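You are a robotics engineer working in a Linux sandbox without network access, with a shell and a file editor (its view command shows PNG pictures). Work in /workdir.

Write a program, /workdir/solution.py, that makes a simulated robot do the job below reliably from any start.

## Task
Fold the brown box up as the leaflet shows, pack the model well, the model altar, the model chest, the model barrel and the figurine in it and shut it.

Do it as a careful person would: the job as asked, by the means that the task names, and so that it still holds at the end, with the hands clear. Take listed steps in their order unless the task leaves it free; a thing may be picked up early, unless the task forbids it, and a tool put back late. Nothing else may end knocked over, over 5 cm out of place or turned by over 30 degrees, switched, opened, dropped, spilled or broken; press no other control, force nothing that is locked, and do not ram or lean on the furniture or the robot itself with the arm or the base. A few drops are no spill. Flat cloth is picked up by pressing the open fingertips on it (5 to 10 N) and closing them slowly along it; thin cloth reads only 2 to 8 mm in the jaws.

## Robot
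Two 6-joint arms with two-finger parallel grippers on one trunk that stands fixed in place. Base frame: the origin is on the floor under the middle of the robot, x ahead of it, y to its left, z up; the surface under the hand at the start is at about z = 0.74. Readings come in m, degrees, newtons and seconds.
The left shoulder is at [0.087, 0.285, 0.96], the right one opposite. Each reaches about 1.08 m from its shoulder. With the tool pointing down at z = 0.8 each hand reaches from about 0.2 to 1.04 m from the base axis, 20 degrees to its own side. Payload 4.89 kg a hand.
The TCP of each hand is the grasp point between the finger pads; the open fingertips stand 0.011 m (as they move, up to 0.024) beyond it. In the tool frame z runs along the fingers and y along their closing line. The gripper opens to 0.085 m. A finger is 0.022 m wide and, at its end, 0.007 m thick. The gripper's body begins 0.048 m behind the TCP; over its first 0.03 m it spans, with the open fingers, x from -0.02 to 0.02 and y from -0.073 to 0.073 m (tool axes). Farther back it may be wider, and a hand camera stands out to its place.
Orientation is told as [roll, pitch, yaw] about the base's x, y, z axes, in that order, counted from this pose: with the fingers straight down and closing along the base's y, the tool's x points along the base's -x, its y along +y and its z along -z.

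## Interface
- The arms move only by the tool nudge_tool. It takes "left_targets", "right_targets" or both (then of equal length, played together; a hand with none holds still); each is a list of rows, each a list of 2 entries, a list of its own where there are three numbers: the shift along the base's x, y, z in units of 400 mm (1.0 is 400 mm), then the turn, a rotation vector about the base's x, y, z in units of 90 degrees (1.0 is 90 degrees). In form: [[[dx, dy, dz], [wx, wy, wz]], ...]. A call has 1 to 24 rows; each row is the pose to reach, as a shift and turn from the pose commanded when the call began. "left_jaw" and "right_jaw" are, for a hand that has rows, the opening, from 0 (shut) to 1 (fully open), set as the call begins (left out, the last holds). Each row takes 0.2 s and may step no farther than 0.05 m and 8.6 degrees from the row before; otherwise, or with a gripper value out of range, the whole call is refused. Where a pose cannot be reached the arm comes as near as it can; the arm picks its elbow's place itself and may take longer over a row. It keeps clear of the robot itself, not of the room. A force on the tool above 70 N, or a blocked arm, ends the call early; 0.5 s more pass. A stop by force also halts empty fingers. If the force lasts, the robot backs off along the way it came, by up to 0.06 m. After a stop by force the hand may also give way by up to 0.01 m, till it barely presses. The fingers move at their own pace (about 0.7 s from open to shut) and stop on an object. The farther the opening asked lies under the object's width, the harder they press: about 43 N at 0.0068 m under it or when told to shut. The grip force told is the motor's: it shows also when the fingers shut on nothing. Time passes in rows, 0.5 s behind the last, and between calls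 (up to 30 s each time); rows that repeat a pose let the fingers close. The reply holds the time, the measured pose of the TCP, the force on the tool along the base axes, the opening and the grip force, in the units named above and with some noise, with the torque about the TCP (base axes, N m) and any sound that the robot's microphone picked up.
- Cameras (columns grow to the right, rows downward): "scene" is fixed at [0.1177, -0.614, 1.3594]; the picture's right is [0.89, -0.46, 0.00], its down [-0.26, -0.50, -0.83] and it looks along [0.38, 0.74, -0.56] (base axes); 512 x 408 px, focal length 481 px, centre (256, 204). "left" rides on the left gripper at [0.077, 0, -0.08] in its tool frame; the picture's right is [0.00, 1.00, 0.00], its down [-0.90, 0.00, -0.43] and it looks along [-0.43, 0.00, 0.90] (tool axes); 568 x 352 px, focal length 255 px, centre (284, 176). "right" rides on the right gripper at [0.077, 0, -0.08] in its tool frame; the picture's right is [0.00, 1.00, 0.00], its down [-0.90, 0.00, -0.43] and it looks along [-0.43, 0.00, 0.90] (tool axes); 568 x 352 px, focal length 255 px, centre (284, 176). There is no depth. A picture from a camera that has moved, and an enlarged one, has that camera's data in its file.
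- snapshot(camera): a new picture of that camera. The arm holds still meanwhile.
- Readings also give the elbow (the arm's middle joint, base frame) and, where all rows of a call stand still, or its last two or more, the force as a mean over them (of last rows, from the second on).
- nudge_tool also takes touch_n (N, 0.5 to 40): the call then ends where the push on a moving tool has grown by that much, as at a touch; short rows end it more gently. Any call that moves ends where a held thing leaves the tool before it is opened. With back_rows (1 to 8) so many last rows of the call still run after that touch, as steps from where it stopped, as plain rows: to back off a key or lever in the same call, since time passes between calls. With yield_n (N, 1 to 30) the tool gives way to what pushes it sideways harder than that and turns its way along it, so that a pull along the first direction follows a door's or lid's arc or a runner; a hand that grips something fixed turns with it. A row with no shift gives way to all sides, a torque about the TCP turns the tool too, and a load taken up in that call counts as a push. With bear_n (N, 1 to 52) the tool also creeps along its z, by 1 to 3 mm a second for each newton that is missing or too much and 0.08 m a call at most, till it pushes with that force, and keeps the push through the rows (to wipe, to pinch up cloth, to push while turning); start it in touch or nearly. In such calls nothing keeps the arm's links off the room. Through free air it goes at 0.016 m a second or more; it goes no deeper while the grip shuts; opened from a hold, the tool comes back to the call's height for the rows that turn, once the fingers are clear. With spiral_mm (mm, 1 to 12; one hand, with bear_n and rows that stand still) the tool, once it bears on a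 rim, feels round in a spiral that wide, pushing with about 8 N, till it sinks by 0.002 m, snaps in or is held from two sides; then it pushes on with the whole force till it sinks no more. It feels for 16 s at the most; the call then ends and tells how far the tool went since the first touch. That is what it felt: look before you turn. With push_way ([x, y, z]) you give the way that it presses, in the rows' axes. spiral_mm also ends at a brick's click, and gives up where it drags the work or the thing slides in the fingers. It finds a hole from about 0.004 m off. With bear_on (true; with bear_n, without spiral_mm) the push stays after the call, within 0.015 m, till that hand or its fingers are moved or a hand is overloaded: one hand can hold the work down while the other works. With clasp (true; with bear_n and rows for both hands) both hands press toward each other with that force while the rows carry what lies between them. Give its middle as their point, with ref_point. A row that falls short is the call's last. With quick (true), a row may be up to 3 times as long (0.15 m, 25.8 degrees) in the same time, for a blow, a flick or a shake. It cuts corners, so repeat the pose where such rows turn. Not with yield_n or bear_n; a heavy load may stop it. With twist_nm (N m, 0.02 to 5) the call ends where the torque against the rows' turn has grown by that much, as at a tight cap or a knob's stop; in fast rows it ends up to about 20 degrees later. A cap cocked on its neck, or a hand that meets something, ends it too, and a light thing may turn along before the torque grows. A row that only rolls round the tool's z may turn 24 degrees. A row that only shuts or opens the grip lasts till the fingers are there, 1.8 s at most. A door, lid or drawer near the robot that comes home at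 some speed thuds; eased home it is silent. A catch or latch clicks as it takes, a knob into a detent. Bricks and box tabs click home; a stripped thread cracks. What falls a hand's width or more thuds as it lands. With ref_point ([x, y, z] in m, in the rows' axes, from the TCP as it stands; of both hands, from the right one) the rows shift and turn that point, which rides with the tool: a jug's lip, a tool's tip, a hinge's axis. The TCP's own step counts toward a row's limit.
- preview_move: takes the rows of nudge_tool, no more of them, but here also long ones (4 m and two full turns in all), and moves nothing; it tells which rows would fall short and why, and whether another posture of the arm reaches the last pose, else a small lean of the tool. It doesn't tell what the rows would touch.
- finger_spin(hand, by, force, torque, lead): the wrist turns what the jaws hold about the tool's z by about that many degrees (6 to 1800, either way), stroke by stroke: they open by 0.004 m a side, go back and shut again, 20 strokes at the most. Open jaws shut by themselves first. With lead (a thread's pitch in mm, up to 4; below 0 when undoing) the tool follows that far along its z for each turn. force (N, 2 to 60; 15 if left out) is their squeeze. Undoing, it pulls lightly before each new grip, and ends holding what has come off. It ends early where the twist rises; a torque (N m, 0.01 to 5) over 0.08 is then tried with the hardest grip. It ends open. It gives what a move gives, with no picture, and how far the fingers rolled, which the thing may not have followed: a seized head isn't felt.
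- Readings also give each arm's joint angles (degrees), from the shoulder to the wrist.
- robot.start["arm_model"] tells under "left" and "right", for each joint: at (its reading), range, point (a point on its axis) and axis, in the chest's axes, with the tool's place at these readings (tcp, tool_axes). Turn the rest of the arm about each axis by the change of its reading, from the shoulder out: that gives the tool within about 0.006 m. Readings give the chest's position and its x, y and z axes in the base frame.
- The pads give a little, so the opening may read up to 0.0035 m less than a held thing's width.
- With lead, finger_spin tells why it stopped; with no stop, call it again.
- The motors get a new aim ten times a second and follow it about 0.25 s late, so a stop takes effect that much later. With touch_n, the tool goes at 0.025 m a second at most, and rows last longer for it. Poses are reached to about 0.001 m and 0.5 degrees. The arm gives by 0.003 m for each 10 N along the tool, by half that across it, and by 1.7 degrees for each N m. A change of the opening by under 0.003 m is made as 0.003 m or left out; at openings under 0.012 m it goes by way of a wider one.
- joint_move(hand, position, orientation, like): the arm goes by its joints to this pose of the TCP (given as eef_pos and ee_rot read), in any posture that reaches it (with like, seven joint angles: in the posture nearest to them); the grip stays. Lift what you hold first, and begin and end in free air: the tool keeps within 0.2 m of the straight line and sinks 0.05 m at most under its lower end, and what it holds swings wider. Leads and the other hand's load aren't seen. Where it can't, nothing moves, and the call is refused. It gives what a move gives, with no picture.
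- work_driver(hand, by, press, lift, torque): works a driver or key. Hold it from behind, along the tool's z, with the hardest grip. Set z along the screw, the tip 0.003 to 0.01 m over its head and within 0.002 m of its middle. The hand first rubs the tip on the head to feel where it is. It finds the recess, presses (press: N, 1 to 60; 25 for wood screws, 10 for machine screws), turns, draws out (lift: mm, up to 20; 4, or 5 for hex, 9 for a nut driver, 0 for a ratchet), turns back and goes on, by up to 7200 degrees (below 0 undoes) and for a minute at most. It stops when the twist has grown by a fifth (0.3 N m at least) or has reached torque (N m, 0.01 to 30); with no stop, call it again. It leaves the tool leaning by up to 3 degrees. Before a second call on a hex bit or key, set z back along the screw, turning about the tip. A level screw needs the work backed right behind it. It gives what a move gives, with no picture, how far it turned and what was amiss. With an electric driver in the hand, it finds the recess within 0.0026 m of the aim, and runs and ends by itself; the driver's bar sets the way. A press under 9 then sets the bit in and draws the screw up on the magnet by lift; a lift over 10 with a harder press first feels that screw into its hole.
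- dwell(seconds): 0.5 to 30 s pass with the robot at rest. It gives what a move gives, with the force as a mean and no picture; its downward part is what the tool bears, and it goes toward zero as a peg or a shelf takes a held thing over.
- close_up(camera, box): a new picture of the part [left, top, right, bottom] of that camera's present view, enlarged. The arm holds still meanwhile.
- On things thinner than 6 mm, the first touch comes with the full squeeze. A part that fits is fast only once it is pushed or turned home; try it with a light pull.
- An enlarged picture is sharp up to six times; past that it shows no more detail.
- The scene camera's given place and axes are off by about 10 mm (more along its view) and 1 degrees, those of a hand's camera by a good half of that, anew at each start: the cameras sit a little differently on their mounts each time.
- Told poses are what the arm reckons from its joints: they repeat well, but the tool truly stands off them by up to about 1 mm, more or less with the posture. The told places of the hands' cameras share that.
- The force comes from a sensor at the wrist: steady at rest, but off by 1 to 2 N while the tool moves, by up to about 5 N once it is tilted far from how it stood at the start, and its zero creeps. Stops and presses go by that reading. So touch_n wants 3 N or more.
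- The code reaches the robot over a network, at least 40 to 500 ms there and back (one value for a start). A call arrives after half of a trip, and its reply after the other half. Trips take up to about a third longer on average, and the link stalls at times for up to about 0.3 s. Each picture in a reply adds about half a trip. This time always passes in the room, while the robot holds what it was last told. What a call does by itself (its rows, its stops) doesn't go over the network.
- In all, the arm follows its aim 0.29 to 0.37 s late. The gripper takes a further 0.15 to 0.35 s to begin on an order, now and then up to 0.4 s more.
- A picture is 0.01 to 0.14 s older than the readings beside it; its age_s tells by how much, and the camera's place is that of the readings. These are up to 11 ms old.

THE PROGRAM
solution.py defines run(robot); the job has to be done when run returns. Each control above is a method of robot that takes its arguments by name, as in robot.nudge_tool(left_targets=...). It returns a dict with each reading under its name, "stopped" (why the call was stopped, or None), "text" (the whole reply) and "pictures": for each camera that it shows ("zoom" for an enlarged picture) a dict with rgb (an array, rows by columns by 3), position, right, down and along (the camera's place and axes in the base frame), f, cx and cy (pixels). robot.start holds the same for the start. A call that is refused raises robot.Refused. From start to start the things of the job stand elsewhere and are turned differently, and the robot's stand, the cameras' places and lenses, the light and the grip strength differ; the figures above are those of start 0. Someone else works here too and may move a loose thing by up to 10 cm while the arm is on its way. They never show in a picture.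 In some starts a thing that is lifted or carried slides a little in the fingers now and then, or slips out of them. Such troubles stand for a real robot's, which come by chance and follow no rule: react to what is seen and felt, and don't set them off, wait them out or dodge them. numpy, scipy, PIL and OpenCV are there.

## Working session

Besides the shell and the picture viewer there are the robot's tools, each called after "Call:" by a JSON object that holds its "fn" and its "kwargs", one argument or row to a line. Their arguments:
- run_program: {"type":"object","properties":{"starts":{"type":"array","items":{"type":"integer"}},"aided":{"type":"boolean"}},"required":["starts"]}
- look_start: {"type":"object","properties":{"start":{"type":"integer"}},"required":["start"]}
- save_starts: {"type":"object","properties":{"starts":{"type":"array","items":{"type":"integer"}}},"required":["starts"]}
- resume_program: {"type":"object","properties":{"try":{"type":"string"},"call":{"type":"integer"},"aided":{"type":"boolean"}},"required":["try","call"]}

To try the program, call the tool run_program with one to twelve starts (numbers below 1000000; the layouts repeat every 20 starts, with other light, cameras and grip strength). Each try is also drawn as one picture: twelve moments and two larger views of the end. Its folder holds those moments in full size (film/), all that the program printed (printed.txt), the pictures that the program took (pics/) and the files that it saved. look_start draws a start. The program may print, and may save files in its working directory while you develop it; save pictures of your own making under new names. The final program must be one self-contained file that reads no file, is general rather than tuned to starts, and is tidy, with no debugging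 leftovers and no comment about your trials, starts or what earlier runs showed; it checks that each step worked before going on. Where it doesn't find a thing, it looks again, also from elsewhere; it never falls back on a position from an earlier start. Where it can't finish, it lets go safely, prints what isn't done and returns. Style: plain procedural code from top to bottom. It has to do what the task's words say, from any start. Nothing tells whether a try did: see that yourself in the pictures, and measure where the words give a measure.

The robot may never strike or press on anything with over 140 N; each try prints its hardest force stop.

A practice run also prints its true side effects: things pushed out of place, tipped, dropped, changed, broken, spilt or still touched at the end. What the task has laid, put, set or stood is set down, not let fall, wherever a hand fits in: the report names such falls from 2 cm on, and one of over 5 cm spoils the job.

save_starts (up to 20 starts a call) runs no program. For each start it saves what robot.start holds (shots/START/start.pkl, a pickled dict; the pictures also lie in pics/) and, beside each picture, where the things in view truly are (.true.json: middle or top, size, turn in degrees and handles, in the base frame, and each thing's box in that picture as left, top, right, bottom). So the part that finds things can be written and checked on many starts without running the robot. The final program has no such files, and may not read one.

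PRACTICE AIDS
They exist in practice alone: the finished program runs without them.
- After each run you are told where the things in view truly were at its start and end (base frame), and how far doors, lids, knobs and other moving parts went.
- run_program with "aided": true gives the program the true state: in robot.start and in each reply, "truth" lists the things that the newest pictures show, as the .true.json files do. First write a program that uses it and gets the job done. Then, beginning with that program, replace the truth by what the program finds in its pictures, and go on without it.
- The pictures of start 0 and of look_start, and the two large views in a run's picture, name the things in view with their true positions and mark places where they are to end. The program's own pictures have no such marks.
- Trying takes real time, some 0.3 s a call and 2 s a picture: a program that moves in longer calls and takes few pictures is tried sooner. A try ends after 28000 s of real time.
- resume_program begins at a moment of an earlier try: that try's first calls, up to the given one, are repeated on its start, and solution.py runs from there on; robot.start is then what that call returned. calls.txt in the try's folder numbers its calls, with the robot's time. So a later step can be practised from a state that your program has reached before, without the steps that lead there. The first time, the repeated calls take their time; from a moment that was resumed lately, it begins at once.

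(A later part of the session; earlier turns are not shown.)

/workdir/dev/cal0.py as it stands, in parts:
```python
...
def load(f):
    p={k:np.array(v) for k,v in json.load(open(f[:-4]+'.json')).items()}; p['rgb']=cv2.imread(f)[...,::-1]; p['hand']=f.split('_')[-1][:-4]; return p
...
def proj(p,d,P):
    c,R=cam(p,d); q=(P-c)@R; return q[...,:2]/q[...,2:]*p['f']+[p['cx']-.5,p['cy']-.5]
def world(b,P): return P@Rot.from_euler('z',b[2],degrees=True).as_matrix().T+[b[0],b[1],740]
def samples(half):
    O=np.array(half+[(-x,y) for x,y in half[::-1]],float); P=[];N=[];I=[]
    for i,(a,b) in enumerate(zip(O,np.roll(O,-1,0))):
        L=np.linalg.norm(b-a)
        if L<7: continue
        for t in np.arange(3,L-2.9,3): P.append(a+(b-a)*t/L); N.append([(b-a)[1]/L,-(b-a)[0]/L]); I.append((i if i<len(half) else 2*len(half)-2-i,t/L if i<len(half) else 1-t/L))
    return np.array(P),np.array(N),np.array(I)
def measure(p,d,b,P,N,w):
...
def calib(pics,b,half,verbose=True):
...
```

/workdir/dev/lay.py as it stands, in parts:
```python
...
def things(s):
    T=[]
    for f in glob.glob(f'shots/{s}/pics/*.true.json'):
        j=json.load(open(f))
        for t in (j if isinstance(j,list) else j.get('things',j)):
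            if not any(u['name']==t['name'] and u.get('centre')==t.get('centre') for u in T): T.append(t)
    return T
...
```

View /tmp/m.png

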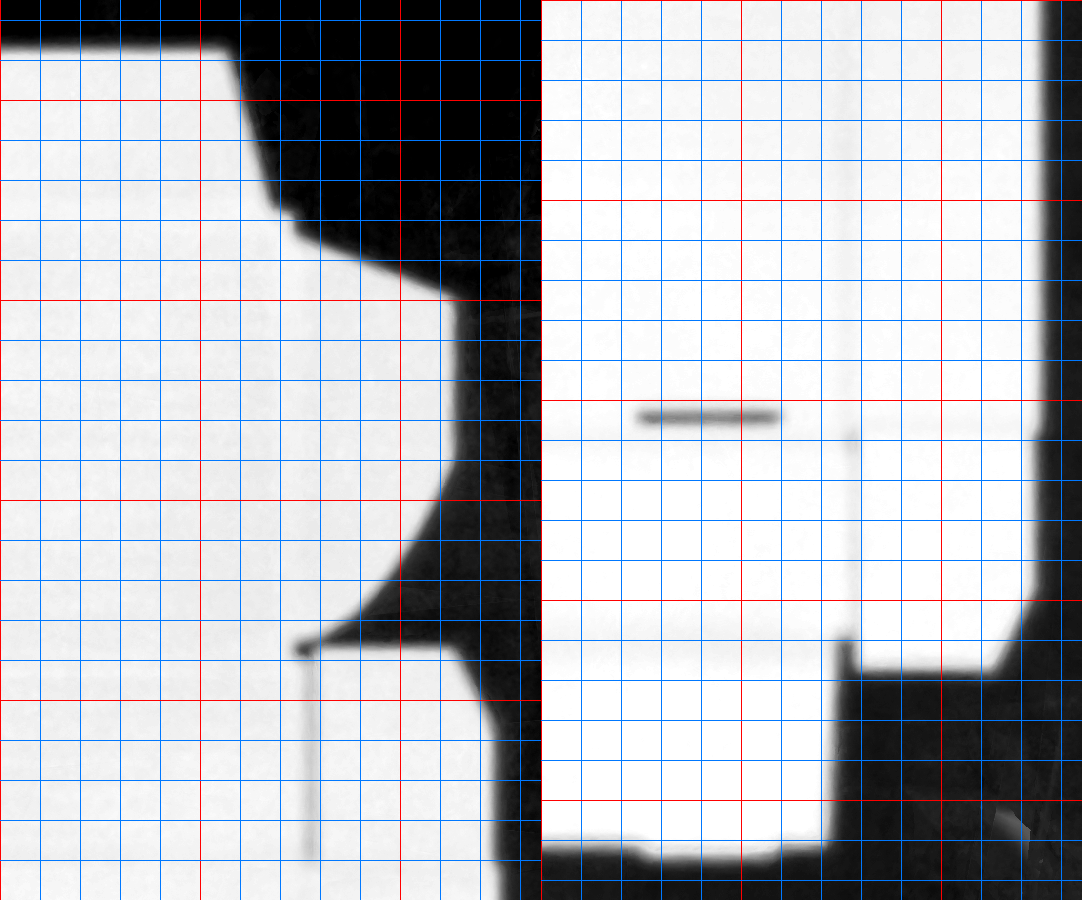

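```bash
cd /workdir; cat > dev/cal1.py <<'EOF'
import sys; sys.path.insert(0,'dev')
from cal0 import *
half=[(0,-162.5),(23,-162.5),(26,-165.5),(57,-165.5),(60,-162.5),(71.8,-162.5),(74.5,-114.8),(77.5,-112),(78,-118.5),(113.5,-118.5),(123.6,-98.5),(123.6,-60),(125,-57.8),(125,57.8),(123.6,59),(123.6,92.5),(113.5,112.3),(77.5,112.3),(73,112.6),(81,114.5),(89,120),(97,129),(105,141.5),(113.4,159.5),(113.4,199.5),(73.5,215),(73,221.6),(68,221.6),(57,262),(0,262)]
runs=[]
for run,b in (('034_start4',(536,-48,-96)),('034_start0',(516,54,79))):
    fs=sorted(glob.glob(f'runs/{run}/pics/*t.png'))[2:]; pics=[load(f) for f in fs]
    x,D,M,r,I=calib(pics,np.array(b,float),half); runs.append((pics,x,[measure(p,D(x,p),x[:3],*samples(half)[:2],3) for p in pics]))
P,N,I=samples(half); n=len(half)
def f(z):
    out=[]; e=z[31:].reshape(n,2)
    for k,(pics,_,M) in enumerate(runs):
        x=z[15*k:15*k+15]
        for p,m in zip(pics,M):
            i=I[m[3]]; o=e[i[:,0].astype(int),0]*(1-i[:,1])+e[i[:,0].astype(int),1]*i[:,1]
            out.append(((proj(p,D(x,p),world(x[:3],m[0]+np.c_[N[m[3]]*o[:,None],0*o]))-m[1])*m[2]).sum(1)+z[30])
    return np.concatenate(out+[z[31:]*0.3])
s=least_squares(f,np.r_[runs[0][1],runs[1][1],0,np.zeros(2*n)],loss='cauchy',f_scale=0.4); z=s.x
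print(z[:15],z[15:30],'bias',z[30],'mad',np.median(abs(s.fun)),sep='\n')
for i,e in enumerate(z[31:].reshape(n,2)):
    if (I[:,0]==i).any(): print(half[i],half[(i+1)%n],e)
res=0.25; X,Y=np.meshgrid(np.arange(-70,70,res),np.arange(-64,-46,res))
for k,(pics,_,M) in enumerate(runs):
    x=z[15*k:15*k+15]
    for p in pics[4:]:
        u=proj(p,D(x,p),world(x[:3],np.stack([X,Y,0*X+1.2],-1))).astype('f4')
        if u.min()<0 or u[...,0].max()>567 or u[...,1].max()>220: continue
        im=cv2.remap(p['rgb'].copy(),u[...,0],u[...,1],cv2.INTER_CUBIC).astype('f4')[...,0]; w=np.clip(np.median(im)-im-30,0,None)
        print('slot Y %.2f X %.2f |X| %.1f'%((w*Y).sum()/w.sum(),np.mean([(w*X)[:,s].sum()/w[:,s].sum() for s in (slice(0,280),slice(280,560))]),(w*abs(X)).sum()/w.sum()),end='; ')
    print()
EOF
python3 dev/cal1.py 2>&1 | grep -v -i warn
```

```text
[536.41 -49.31 -96.    -4.19   1.31  -1.41  -0.28   0.18  -0.32   4.61   3.22   3.21   0.04  -0.07   0.34] 3345 mad px 0.197283118629507
[516.17  54.64  79.2   -1.5   -1.55   0.11   0.66   0.11  -0.2    1.37   4.51   0.25   0.26  -0.23   0.55] 3037 mad px 0.27183746681468873
[536.74 -49.32 -95.99  -4.12   1.01  -1.88  -0.36   0.19  -0.33   4.56   3.09   2.72  -0.02  -0.07   0.34]
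[515.85  54.79  79.19  -1.31  -1.73  -0.42   0.59   0.1   -0.2    1.35   4.09  -0.02   0.18  -0.23   0.62]
bias
0.458371660412359
mad
0.16768636322601213
(0, -162.5) (23, -162.5) [0.21 0.31]
(26, -165.5) (57, -165.5) [-0.31 -0.22]
(60, -162.5) (71.8, -162.5) [0.41 0.08]
(71.8, -162.5) (74.5, -114.8) [-0.91 -0.8 ]
(78, -118.5) (113.5, -118.5) [0.11 0.26]
(113.5, -118.5) (123.6, -98.5) [-0.26 -0.24]
(123.6, -98.5) (123.6, -60) [-0.49 -0.53]
(125, -57.8) (125, 57.8) [-0.24 -0.33]
(123.6, 59) (123.6, 92.5) [-0.61 -0.52]
(123.6, 92.5) (113.5, 112.3) [-0.96 -0.85]
(113.5, 112.3) (77.5, 112.3) [-0.7  -1.12]
(73, 112.6) (81, 114.5) [-2.37 -1.1 ]
(81, 114.5) (89, 120) [-1.85 -0.87]
(89, 120) (97, 129) [-0.8  -0.74]
(97, 129) (105, 141.5) [-0.55 -0.44]
(105, 141.5) (113.4, 159.5) [-0.37  0.18]
(113.4, 159.5) (113.4, 199.5) [-0.22 -0.16]
(113.4, 199.5) (73.5, 215) [-0.38  0.01]
(68, 221.6) (57, 262) [-0.4  -1.23]
(57, 262) (0, 262) [-0.74 -0.58]
slot Y -55.85 X -0.25 |X| 42.4; slot Y -55.62 X -0.06 |X| 42.1; slot Y -56.14 X -0.57 |X| 42.4; slot Y -56.77 X -0.47 |X| 41.9; slot Y -56.25 X 0.30 |X| 42.0; slot Y -57.03 X 0.04 |X| 42.2; 
slot Y -56.31 X -0.85 |X| 42.2; slot Y -56.94 X -0.41 |X| 42.5; slot Y -56.94 X 0.53 |X| 42.4; slot Y -55.53 X -2.17 |X| 42.7; slot Y -56.38 X -0.46 |X| 42.6; slot Y -58.25 X -1.00 |X| 42.3; 
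```

```bash
cd /workdir
cat > dev/col.py <<'EOF'
import sys; sys.path.insert(0,'dev')
from cal0 import *
from lay import things
rows={}; crops=[]
for s in range(20):
    T={t['name']:t for t in things(s)}; line=''
    for h in ('left','right'):
        p=load(f'shots/{s}/pics/000_{h}.png'); im=p['rgb'].astype('f4'); R,G,B=im.transpose(2,0,1)
        g=(G>R*1.3)&(G>B)&(G>40); c=(R>G*1.08)&(G>B*1.15)&(R>150)&(G>130)
        line+=' %s mat %s card %s'%(h[0],np.median(im[g],0).astype(int),np.median(im[c],0).astype(int) if c.sum()>500 else '')
        for n in ('model well','model altar','model chest','model barrel','figurine'):
            if n in T:
                P=np.array(T[n]['centre'])*1000; u=proj(p,np.zeros(6),P)
                if (P-p['position']*1000)@p['along']>0 and 20<u[0]<548 and 20<u[1]<225: rows.setdefault(n,[]).append(cv2.resize(cv2.getRectSubPix(p['rgb'].copy(),(40,40),tuple(map(float,u))),(80,80),interpolation=cv2.INTER_CUBIC))
    if s%2==0: print(s,line)
W=18; out=np.zeros((400,80*W,3),'u1')
for i,(n,r) in enumerate(rows.items()):
    for j,c in enumerate(r[:W]): out[80*i:80*i+80,80*j:80*j+80]=c
cv2.imwrite('/tmp/m.png',out[...,::-1])
EOF
python3 dev/col.py
```

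```text
0  l mat [ 66 107  85] card [191 157 113] r mat [ 64 105  85] card [188 158 114]
2  l mat [ 68 116  94] card [207 176 129] r mat [ 69 114  92] card [211 178 129]
4  l mat [ 83 137 112] card [240 199 150] r mat [ 69 118 102] card [202 173 135]
6  l mat [ 73 116  92] card [213 174 123] r mat [60 97 77] card [191 155 109]
8  l mat [ 74 124 103] card [244 207 158] r mat [ 68 112  93] card [217 182 138]
10  l mat [ 80 126 100] card [242 197 140] r mat [58 94 76] card [183 150 109]
12  l mat [ 60 101  87] card [190 162 124] r mat [ 63 105  90] card [195 167 126]
14  l mat [65 99 76] card [192 149 104] r mat [53 92 77] card [173 150 112]
16  l mat [ 67 104  83] card [204 162 116] r mat [47 84 72] card [167 151 114]
18  l mat [59 98 75] card [194 161 114] r mat [ 69 114  93] card [228 193 143]
```

View /tmp/m.png

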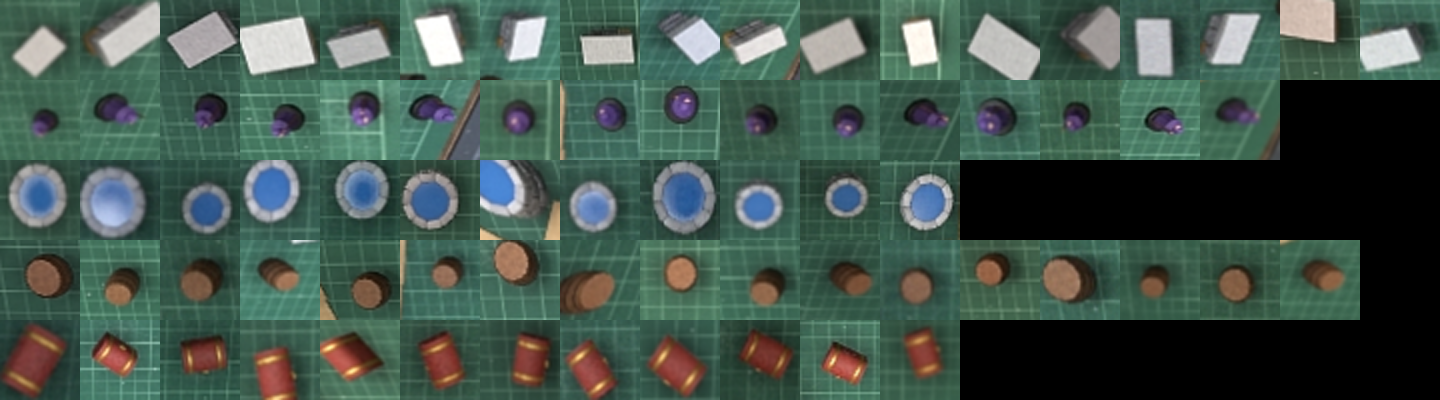

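```bash
cd /workdir && ls dev runs | head -100 && cat dev/lib0.py dev/steps.py
```

```text
dev:
cal0.py
cal1.py
col.py
e1.py
e10.py
e11.py
e12.py
e13.py
e14.py
e15.py
e2.py
e3.py
e4.py
e5.py
e6.py
e7.py
e8.py
e9.py
fold2.py
geo.py
ik.py
lay.py
lib0.py
mont.py
ortho.py
slide.py
steps.py

runs:
002_start15
003_start15
004_start15
005_start17
006_start17
007_start17
008_start17
009_start17
010_start17
011_start17
012_start17
013_start4
014_start4
015_start4
016_start4
017_start4
018_start4
019_start4
020_start4
021_start4
022_start4
023_start4
024_start4
025_start4
026_start4
027_start4
028_start4
029_start4
030_start4
031_start4
032_start4
033_start4
034_start0
034_start4
import numpy as np, cv2, time
from scipy.spatial.transform import Rotation as Rot
np.set_printoptions(precision=1,suppress=True,linewidth=200)
R0=np.diag([-1.,1.,-1.])
S={}
HANDS=('left','right')
TIP=0.024
def rv(v): return Rot.from_rotvec(np.radians(np.asarray(v,float))).as_matrix()
def unit(v): v=np.asarray(v,float); return v/np.linalg.norm(v)
def measured(h):
    r=S['r']; return np.array(r[h+'_eef_pos']), Rot.from_euler('xyz',r[h+'_ee_rot'],degrees=True).as_matrix()@R0
def init(robot):
    S['robot']=robot; S['r']=robot.start if 'right_eef_pos' in robot.start else robot.dwell(seconds=0.5); S['cmd']={h:measured(h) for h in HANDS}; S['t0']=time.time()
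def force(h): return np.array(S['r'][h+'_force'])
def between(a,b,t):
    return a[0]+(b[0]-a[0])*t, Rot.from_rotvec(Rot.from_matrix(b[1]@a[1].T).as_rotvec()*t).as_matrix()@a[1]
def span(a,b): return np.linalg.norm(b[0]-a[0]), np.degrees(Rot.from_matrix(b[1]@a[1].T).magnitude())
def move(paths,step=0.04,turn=8.0,jaw=None,**opt):
    paths={h:([p] if isinstance(p,tuple) else list(p)) for h,p in paths.items()}
    n=max(len(p) for p in paths.values())
    rows={h:[] for h in paths}; last={h:S['cmd'][h] for h in paths}
    for i in range(n):
        nxt={h:p[min(i,len(p)-1)] for h,p in paths.items()}
        k=max(1,*[int(np.ceil(max(span(last[h],nxt[h])[0]/step,span(last[h],nxt[h])[1]/turn)-1e-6)) for h in paths])
        for h in paths: rows[h]+=[between(last[h],nxt[h],(j+1)/k) for j in range(k)]
        last=nxt
    n=len(next(iter(rows.values())))
    for i in range(0,n,24):
        a=dict(opt)
        for h in paths:
            p0,Q0=S['cmd'][h]
            a[h+'_targets']=[[((p-p0)/0.4).tolist(),(Rot.from_matrix(Q@Q0.T).as_rotvec()/(np.pi/2)).tolist()] for p,Q in rows[h][i:i+24]]
            if jaw and h in jaw: a[h+'_jaw']=float(jaw[h])
        r=S['r']=S['robot'].nudge_tool(**a)
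        for h in paths: S['cmd'][h]=rows[h][i:i+24][-1]
        extra=[l for l in r['text'].split('\n') if not any(l.startswith(k) for k in ('time','left_','right_','chest','left joints','right joints'))]
        extra=[e[:110] for e in extra if ("as much as was asked" not in e and "stops so far" not in e) or 'click' in e]
        if 'click' in r['text'] or 'sound' in r['text']: print('   SOUND',[l[-120:] for l in r['text'].split('\n') if 'click' in l or 'sound' in l])
        if extra: print("   >>",extra)
        if 'out of reach' in r['text'] or 'passed its limit' in r['text']: raise SystemError(r['text'][-400:])
        if r['stopped'] and 'left the tool' in r['stopped']:
            print('   (left the tool)')
            for h in paths: S['cmd'][h]=measured(h)
            k=int(r['text'].split('stopped in row ')[1].split()[0])
            return move({h:rows[h][i+k-1:] for h in paths},step,turn,jaw,**opt)
        if r['stopped'] or 'bear_n' in opt:
            for h in paths: S['cmd'][h]=measured(h)
            if r['stopped']: return r['stopped']
    return None
def truth(r=None): return {t['name'].replace('brown box ',''):t for t in (r or S['r'])['truth']}
def angles(r=None): return {n:t['now'] for n,t in truth(r).items() if 'now' in t}
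def set_box(c,yaw): S['c']=np.array([c[0],c[1],0.74]); S['B']=rv([0,0,yaw])
def W(p): return S['c']+S['B']@(np.asarray(p,float)/1000)
def inbox(p): return S['B'].T@(np.asarray(p)-S['c'])*1000
def frame(z,x):
    z=unit(z); x=np.asarray(x,float); x=unit(x-z*(x@z)); return np.column_stack([x,np.cross(z,x),z])
def pose(tip,z,x,off=(0,0,24)):
    Q=S['B']@frame(z,x); return W(tip)-Q@(np.asarray(off,float)/1000),Q
def tip(h,off=(0,0,24)):
    p,Q=measured(h); return inbox(p+Q@(np.asarray(off,float)/1000))
def shifted(h,d): p,Q=S['cmd'][h]; return p+S['B']@(np.asarray(d,float)/1000),Q
def rep(tag,h=None):
    s=tag+' t=%.1f '%S['r']['time']
    for k in ([h] if h else HANDS): s+=f" {k[0]} tip{tip(k)} F{S['B'].T@force(k)}"
    if 'truth' in S['r']: s+=' '+' '.join(f"{''.join(w[0] for w in n.split())}:{a:.0f}" for n,a in sorted(angles().items()) if abs(a)>0.5 and (n not in S.get('seen',{}) or abs(a-S['seen'][n])>1.5 or n in S.get('always',())))
    if 'truth' in S['r']: S.setdefault('seen',{}).update({n:a for n,a in angles().items() if abs(a-S.get('seen',{}).get(n,0))>1.5})
    print(s)
def project(pic,P):
    d=np.asarray(P,float)-pic['position']; z=d@np.array(pic['along'])
    return np.stack([pic['f']*(d@np.array(pic['right']))/z+pic['cx'],pic['f']*(d@np.array(pic['down']))/z+pic['cy']],-1)
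def zoom(p=(0,0,20),r=0.16):
    pic=S['robot'].start['pictures']['scene'] if 'scene' not in S else S['scene']
    u,v=project(pic,W(p)); w=pic['f']*r/np.linalg.norm(W(p)-pic['position'])
    x=S['robot'].close_up(camera='scene',box=[int(max(0,u-w)),int(max(0,v-.8*w)),int(min(512,u+w)),int(min(408,v+.8*w))])
    if 'truth' in x: S['r']['truth']=x['truth']
    return x

def sync(h):
    p,Q=measured(h); d=span(S['cmd'][h],(p,Q))
    if d[0]>0.0012 or d[1]>0.6: print('   sync',h,(p-S['cmd'][h][0])*1000,'%.1f'%d[1])
    S['cmd'][h]=(p,Q)
def snap(h):
    x=S['robot'].snapshot(camera=h)
    if 'truth' in x: S['r']['truth']=x['truth']
    return x['pictures'][h]
DOWN=np.array([0,0,-1.]); UP=-DOWN
def hand_at(s): return 'left' if (S['B']@[s,0,0])[1]>0 else 'right'
def box_from_truth():
    T=truth(); b=T['brown box']; yaw=b['yaw']
    set_box(b['centre'],yaw)
    ref={'back wall':(0,60.6),'front wall':(0,-60.6),'left side':(-76.2,0),'right side':(76.2,0)}
    A=[(0,0)];Bq=[b['centre'][:2]]
    for n,p in ref.items():
        if n in T: A.append(p);Bq.append(T[n]['pivot'][:2])
    A=np.array(A)/1000;Bq=np.array(Bq)
    if len(A)>3:
        a=A-A.mean(0);q=Bq-Bq.mean(0); y=np.degrees(np.arctan2((a[:,0]*q[:,1]-a[:,1]*q[:,0]).sum(),(a*q).sum())); yaw=(yaw+y)/2
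    R=rv([0,0,yaw])[:2,:2]; set_box((Bq-A@R.T).mean(0),yaw); print('box',S['c']*1000,yaw)
def lean(s,deg): a=np.radians(deg); return np.array([-s*np.sin(a),0,-np.cos(a)])
def rise(h,z=110):
    t=inbox(S['cmd'][h][0]); 
    if t[2]<z+24: move({h:[shifted(h,(0,0,z+24-t[2]))]*2})
    sync(h)
def hold(s,x,y,tilt=20,back=0,xdir=None):
    h=hand_at(s); zz=unit(lean(s,tilt)+np.array([0,-np.tan(np.radians(back)),0])); xdir=xdir or (s,0,0)
    P=lambda z: pose((x,y,z),zz,xdir); F=frame(zz,xdir)
    z0=1.6+11*abs(F[2,0])+7*abs(F[2,1])
    move({h:[P(110),P(z0+5)]},jaw={h:0})
    move({h:P(z0-8)},step=0.003,touch_n=4)
    move({h:[S['cmd'][h]]*6},bear_n=25,bear_on=True,push_way=[0,0,-1])
def fold_flap(h,H,n,L,top,dwell=8):
    H=np.array([H[0],H[1],0.]); n=np.array([n[0],n[1],0.])
    P=lambda d,z: pose(H+n*d+UP*z,DOWN,n,off=(-11,0,24))
    sn=lambda a: np.sin(np.radians(a)); cs=lambda a: np.cos(np.radians(a))
    move({h:[P(L+6,110),P(L+6,8)]},jaw={h:0})
    for k in range(3):
        c=3+k
        move({h:[P(L+6,4),P(L+5,-1.5),P(L+5,-1.5),P(L+1,-1.5)]+[P((L-c)*cs(a),-1.5+(L-c)*sn(a)) for a in (0,0,2,4,7,10,15,20,25,30,35)]},step=0.005)
        f=(S['B'].T@force(h))@n; rep('lifted %.1f'%f,h)
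        if f>3: break
        move({h:[P(L+6,35),P(L+6,8)]})
    r=L-9
    path=[P(L+4,L*sn(30)),P(L+4,1.5)]+[P((L-1)*cs(a)+0.8*sn(a),np.clip(L*sn(a)-7,1.5,r)) for a in range(10,91,8)]
    path+=[P(r*cs(a)+0.8*sn(a),0.8+r*sn(a)-0.8*cs(a)) for a in np.linspace(98,top,7)]
    move({h:path},step=0.012); 
    S['r']=S['robot'].dwell(seconds=dwell); rep('over',h)
    move({h:[P(r*cs(a)+0.8*sn(a),0.8+r*sn(a)-0.8*cs(a)) for a in np.linspace(top,90,4)]+[P(L*cs(60)+3,r+3),P(L*cs(60)+3,110)]}); rep('set',h)
def sides():
    for s in (-1,1):
        hold(-s,-s*25,0)
        fold_flap(hand_at(s),(s*76.2,0),(s,0),48.8,140)
        if s==-1: unhold(-s)
def unhold(s):
    h=hand_at(s); move({h:[shifted(h,(0,0,25))]*2}); sync(h); move({h:[pose((s*60,0,110),lean(s,20),(s,0,0)),pose((s*130,0,120),DOWN,(s,0,0))]})

def fold_ear(s,e,top=148,dwell=8):
    h=hand_at(s); sg=np.radians(84)
    a=np.array([s*np.cos(sg),0,np.sin(sg)]); m=np.array([-s*np.sin(sg),0,np.cos(sg)]); H=np.array([s*76.2,e*57.8,0.8])
    def P(phi,up=0):
        d=np.array([0,e,0])*np.cos(np.radians(phi))+m*np.sin(np.radians(phi))
        return pose(H+a*(28+up)+d*(43 if e<0 else 40),-a,-d)
    move({h:[pose((s*110,0,110),DOWN,(s,0,0)),P(0,70)]},jaw={h:0.35})
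    move({h:P(0)},step=0.025)
    move({h:[P(0)]*4},jaw={h:0}); rep('grip op %.1f'%(S['r'][h+'_opening']*1000),h)
    for rng in ((8,48),(56,96),(104,top)):
        move({h:[P(x) for x in np.linspace(rng[0],rng[1],7)]}); rep('ear',h)
    S['r']=S['robot'].dwell(seconds=dwell)
    move({h:[P(x) for x in np.linspace(top,88,9)]}); rep('back',h)
    move({h:[P(88)]*3},jaw={h:0.2}); move({h:P(88,70)}); rep('set',h)
def ears():
    for s in (1,-1):
        if s==-1: unhold(s); hold(-s,-s*25,0)
        for e in (-1,1): fold_ear(s,e)
        move({hand_at(s):pose((s*130,0,120),DOWN,(s,0,0))}); snap(hand_at(s))
def tipz(w): return np.sqrt(57.5**2-(w/2-5.7)**2)-33.2
def front(s=1):
    h=hand_at(s); hold(-s,-s*30,18)
    sn=lambda a: np.sin(np.radians(a)); cs=lambda a: np.cos(np.radians(a))
    P=lambda y,z: pose((s*0,y-7.5,z),DOWN,(s,0,0))
    move({h:[P(-168,110),P(-168,8)]},jaw={h:0}); snap(h)
    move({h:[P(-168,4),P(-167,-1.5),P(-167,-1.5),P(-163,-1.5)]},step=0.005); rep('pre',h)
    L=49
    for aa in ((0,0,2,4,7,10,15,20,25,30,35),(40,45,50),(55,60,65)):
        move({h:[P(-112-(L-2.5)*cs(a),-1.5+(L-2.5)*sn(a)) for a in aa]},step=0.005); rep('lift',h)
    for y,z in ((-128,34),(-124,26),(-118,20),(-110,22),(-100,27),(-90,32),(-80,36),(-70,38),(-62,38)):
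        move({h:P(y,z)},step=0.006); rep('push',h)
        if y in (-118,-90,-62): snap(h)
    S['r']=S['robot'].dwell(seconds=5); 
    move({h:P(-130,38)},step=0.01); rep('released',h); snap(h)
```

```bash
cd /workdir && cat dev/fold2.py dev/slide.py dev/e9.py dev/e14.py
```

```text
def fold2(h,H,n,L,top,xdir,dwell=8):
    H=np.array([H[0],H[1],0.]); n=np.array([n[0],n[1],0.]); off=11 if abs(n@np.array(xdir))>0.5 else 7
    P=lambda d,z: pose(H+n*(d+off)+UP*z,DOWN,xdir)
    move({h:[P(L+5,110),P(L+5,5)]},jaw={h:0}); sync(h)
    R=L-3.5
    move({h:[P(L+5,-2.5),P(L+5,-2.5),P(R,-3.5),P(R,-3.5)]},step=0.004); rep('pre',h)
    for aa in (((3,7,12,18,24,30,36,42,48,54,60),) ):
        move({h:[P(R*cs(a),-1.5+R*sn(a)) for a in aa]}); rep('lift',h)
    move({h:[P(L*cs(60)+12,R*sn(60)),P(L+5,L*sn(30)),P(L+5,2.5)]},step=0.015); rep('rel',h)
    d=L*sn(26)-2.5; r=L-11
    path=[P(L*cs(26)-1,2.5)]*2+[P(L*cs(a)-1,min(L*sn(a)-d,r)) for a in range(34,91,8)]
    move({h:path},step=0.008); rep('up',h)
    A=lambda a: P(r*cs(a)+1.2*sn(a),1.2+r*sn(a)-1.2*cs(a))
    move({h:[A(a) for a in np.linspace(98,top,8)]},step=0.008)
    S['r']=S['robot'].dwell(seconds=dwell); rep('over',h)
    move({h:[A(a) for a in np.linspace(top,90,4)]+[P(L*cs(60)+3,r+3),P(L*cs(60)+3,110)]}); rep('set',h)
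sn=lambda a: np.sin(np.radians(a)); cs=lambda a: np.cos(np.radians(a))
def slide(s,c,yaw):
    h=hand_at(s); xd=(0,1 if (S['B']@[0,1,0])[0]<0 else -1,0); P=lambda z: pose((s*77,0,z),DOWN,xd)
    move({h:[P(110),P(24)]},jaw={h:0.35}); sync(h)
    move({h:[P(24)]*4},jaw={h:0}); rep('grip %.1f'%(S['r'][h+'_opening']*1000),h)
    c0=S['c'].copy(); y0=np.degrees(np.arctan2(S['B'][1,0],S['B'][0,0])); path=[]
    for t in np.linspace(0,1,9):
        set_box(c0[:2]+(np.array(c)-c0[:2])*t,y0+(yaw-y0)*t); path.append(P(25))
    move({h:path},step=0.012); rep('slid',h)
    move({h:[P(25)]*3},jaw={h:0.3}); move({h:[P(150)]}); snap(h); box_from_truth()
sn=lambda a: np.sin(np.radians(a)); cs=lambda a: np.cos(np.radians(a))
def chain(fw,wt,iw,r):
    a=fw+wt+iw
    y=-60.6-48.9*cs(fw)-5.3*cs(fw+wt)-r*cs(a)-0.8*sn(a)
    z=0.8+48.9*sn(fw)+5.3*sn(fw+wt)+r*sn(a)-0.8*cs(a)
    return y,z
def front1(s=1):
    h=hand_at(s); hold(-s,-s*22,15,10,20,(0,1,0))
    P=lambda y,z: pose((s*10,y-7,z),DOWN,(s,0,0))
    move({h:[P(-166,110),P(-166,5)]},jaw={h:0}); sync(h)
    move({h:[P(-166,-1.5),P(-166,-1.5),P(-157,-1.5),P(-157,-1.5)]},step=0.004); rep('pre',h)
    L=45
    move({h:[P(-112-L*cs(a),-1.5+L*sn(a)) for a in (3,7,12,18,24,30,36,42,48,54,60,63)]}); rep('lift',h)
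    move({h:[P(-145,42),P(-168,30),P(-168,2.5)]},step=0.015); rep('rel',h)
    d=17
    move({h:[P(chain(f,a,b,46.2)[0]+1,chain(f,a,b,46.2)[1]-d) for f,a,b in ((0,2,21),(0,2,21),(0,4,28),(2,7,33),(10,9,35),(20,10,35),(30,10,35),(40,10,35),(50,10,35))]},step=0.008); rep('up',h)
    move({h:[P(*chain(f,10,38,29)) for f in (60,70,80,86)]},step=0.008); rep('over',h)
    move({h:[P(-75,78),P(-135,70)]},step=0.02); rep('rel',h); snap(h)
def front2(s=1):
    h=hand_at(s); P=lambda y,z: pose((s*30,y-7,z),DOWN,(s,0,0))
    move({h:[P(-120,54)]+[P(*chain(f,8,30,13)) for f in (45,55,65,75,85,90)]},step=0.008); rep('up',h)
    for seq in (((20,32),(35,35)),((50,40),)):
        move({h:[P(*chain(90,a,b,13)) for a,b in seq]},step=0.004); rep('over',h)
    for y,z in ((-31,48),(-31,43),(-31,37),(-31,31)):
        move({h:P(y,z)},step=0.004); rep('down',h)
    snap(h); S['r']=S['robot'].dwell(seconds=6); rep('held',h)
    move({h:[P(-31,55),P(-50,75),P(-110,90)]},step=0.02); rep('rel',h); snap(h)
def front3(s=1):
    h=hand_at(s)
    O=lambda y,z,t,w: pose((s*30,y+w/2*cs(t),z+w/2*sn(t)),(0,sn(t),-cs(t)),(s,0,0),off=(0,0,tipz(w)))
    w=32
    move({h:[O(-125,62,35,w)]*3},jaw={h:w/85})
    for y,z,t in ((-111,52,35),(-86,44,35),(-71,38,35),(-62,32,35),(-62,27,20),(-62,22,8)):
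        move({h:O(y,z,t,w)},step=0.006,turn=4); rep('in %.1f'%(S['r'][h+'_opening']*1000),h)
    snap(h)
    for w in (20,12,7):
        move({h:[O(-62,18,0,w)]*3},jaw={h:w/85 if w>7 else 0},step=0.02); rep('close %.1f'%(S['r'][h+'_opening']*1000),h)
    snap(h)
    move({h:[S['cmd'][h]]*4},jaw={h:0.3}); rep('open',h)
    move({h:O(-62,110,0,7)}); snap(h); rep('end',h)
def run(robot):
    init(robot); S['r']=dict(S['r']); 
    snap('right'); box_from_truth(); S['c'][0]=0.6015
    S['always']=('front wall','wall top','inner wall'); front2(); front3()
def lidpt(bw,ld,r,n=0):
    a=bw+ld
    return np.array([60.6+48.4*cs(bw)+r*cs(a)-n*sn(a),1.2+48.4*sn(bw)+r*sn(a)+n*cs(a)])
def away(s,y=0):
    h=hand_at(s); move({h:[shifted(h,(0,0,25))]*2}); sync(h); move({h:[shifted(h,(s*20,0,80)),pose((s*150,y,130),DOWN,(s,0,0))]})
def back(s=1):
    h=hand_at(s); hold(-s,-s*25,-12)
    def G(a,up=0):
        t=a-32; y,z=lidpt(a,0,58,20); z_=np.array([0,sn(t),-cs(t)])
        return pose(np.array([s*72.2,y,z])-z_*up,z_,(0,-cs(t),-sn(t)))
    move({h:[G(0,90),G(0)]},jaw={h:0.3}); move({h:[G(0)]*4},jaw={h:0}); rep('grip %.1f'%(S['r'][h+'_opening']*1000),h)
    move({h:[G(a) for a in np.arange(5,89,6.9)]}); rep('lift',h)
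    S['r']=S['robot'].dwell(seconds=8); snap(hand_at(-s)); rep('held',h)
    move({h:[G(a) for a in (85,78,70,62,54)]}); rep('lower',h)
    move({h:[G(54)]*3},jaw={h:0.3}); move({h:G(54,70)})
    move({h:pose((s*20,150,220),DOWN,(s,0,0))},jaw={h:0}); snap(h); rep('free',h)
    away(-s)
def shut(s=1):
    h='left'; g='right'; w=80
    B=lambda y,z: pose((0,y,z),(0,sn(45),-cs(45)),(-1,0,0))
    R=lambda d: B(-61.8-1.0-d,50.5-1.0+d)
    def A(p,t,outer):
        u=np.array([cs(t),-sn(t)]); c=np.array(p)+u*(w/2+7*outer)
        return pose((0,c[0],c[1]),(0,-sn(t),-cs(t)),(-1,0,0),off=(0,0,tipz(w)))
    def L(a,r,t): return A(lidpt(89.5,a,r,-1.2),t,90-a>t)
    def K(a):
        t=np.arange(0,45,0.05); z=40+w*sn(t); y=62.3-w*cs(t); d=(y-60.6)*sn(90+a)-(z-49.6)*cs(90+a)-1.2
        k=np.argmin(abs(d)); return A((y[k],z[k]),t[k],0)
    move({g:[R(50),R(0)],h:[A((245,195),32,1),A((245,195),32,1)]},jaw={h:w/85,g:0}); rep('ridge',g)
    move({h:[A((186,100),32,1)]+[A(lidpt(a,2,92,-1.2),32,1) for a in np.arange(45,70,8)]},step=0.03); snap(g); rep('up %.1f'%(S['r'][h+'_opening']*1000),h)
    move({h:[A(lidpt(a,2,92,-1.2),32,1) for a in (77,85)]},step=0.03); snap(g); rep('up %.1f'%(S['r'][h+'_opening']*1000),h)
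    if np.linalg.norm(force(h))>3: return
    for seq in (((4,90),(10,88),(16,85),(24,82),(32,80)),((40,78),(48,76),(56,75))):
        move({h:[L(a,r,32) for a,r in seq]},step=0.008); snap(g); rep('lid',h)
        if np.linalg.norm(force(h))>5: return
    move({h:[K(62),K(62)]},step=0.004); snap(g); rep('lid',h)
    move({g:[R(20),B(-92,78),B(-82,78)]},step=0.008); snap(g); rep('left',g)
    move({h:[K(65),K(65)]},step=0.004); snap(g); rep('lid',h)
    E=lambda y,z: B(y-5,z-5)
    for y,z in ((-72,78),(-64,73),(-58,70),(-53,68),(-48,68),(-44,68)):
        move({g:E(y,z)},step=0.003); rep('flap')
    snap(g)
    for a,y,z in ((68,-45,66),(71,-46.5,64),(74,-48,63)):
        move({h:K(a),g:E(y,z)},step=0.003,turn=2); rep('in')
    snap(g); move({g:E(-75,75)},step=0.006); snap(g); rep('off')
    for a in (78,83,87,90,92):
        move({h:K(a)},step=0.003,turn=2); rep('home',h)
        if np.linalg.norm(force(h))>14: break
    snap(g); S['r']=S['robot'].dwell(seconds=8)
    move({h:K(80)},turn=2); snap(g); rep('rel',h)
    move({h:shifted(h,(0,4,60))},step=0.01); snap(g); rep('rel',h)
    move({g:R(60)}); S['r']=S['robot'].dwell(seconds=30); snap(g); snap(h); rep('end',h)
def run(robot):
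    init(robot); S['r']=dict(S['r']); 
    snap('right')
    set_box((0.529,-0.0484),0)
    P=lambda z: pose((0,-52,z),DOWN,(-1,0,0))
    move({'right':[P(100),P(56)]},jaw={'right':0}); sync('right')
    for z in (52,50,48,46,44):
        move({'right':[P(z)]*2},step=0.002); rep('seat','right')
        if force('right')[2]>18: break
    move({'right':[P(110),pose((0,-150,150),DOWN,(-1,0,0))]}); snap('right'); rep('seated','right'); box_from_truth()
    S['always']=('back wall','lid','lid flap'); shut()
```

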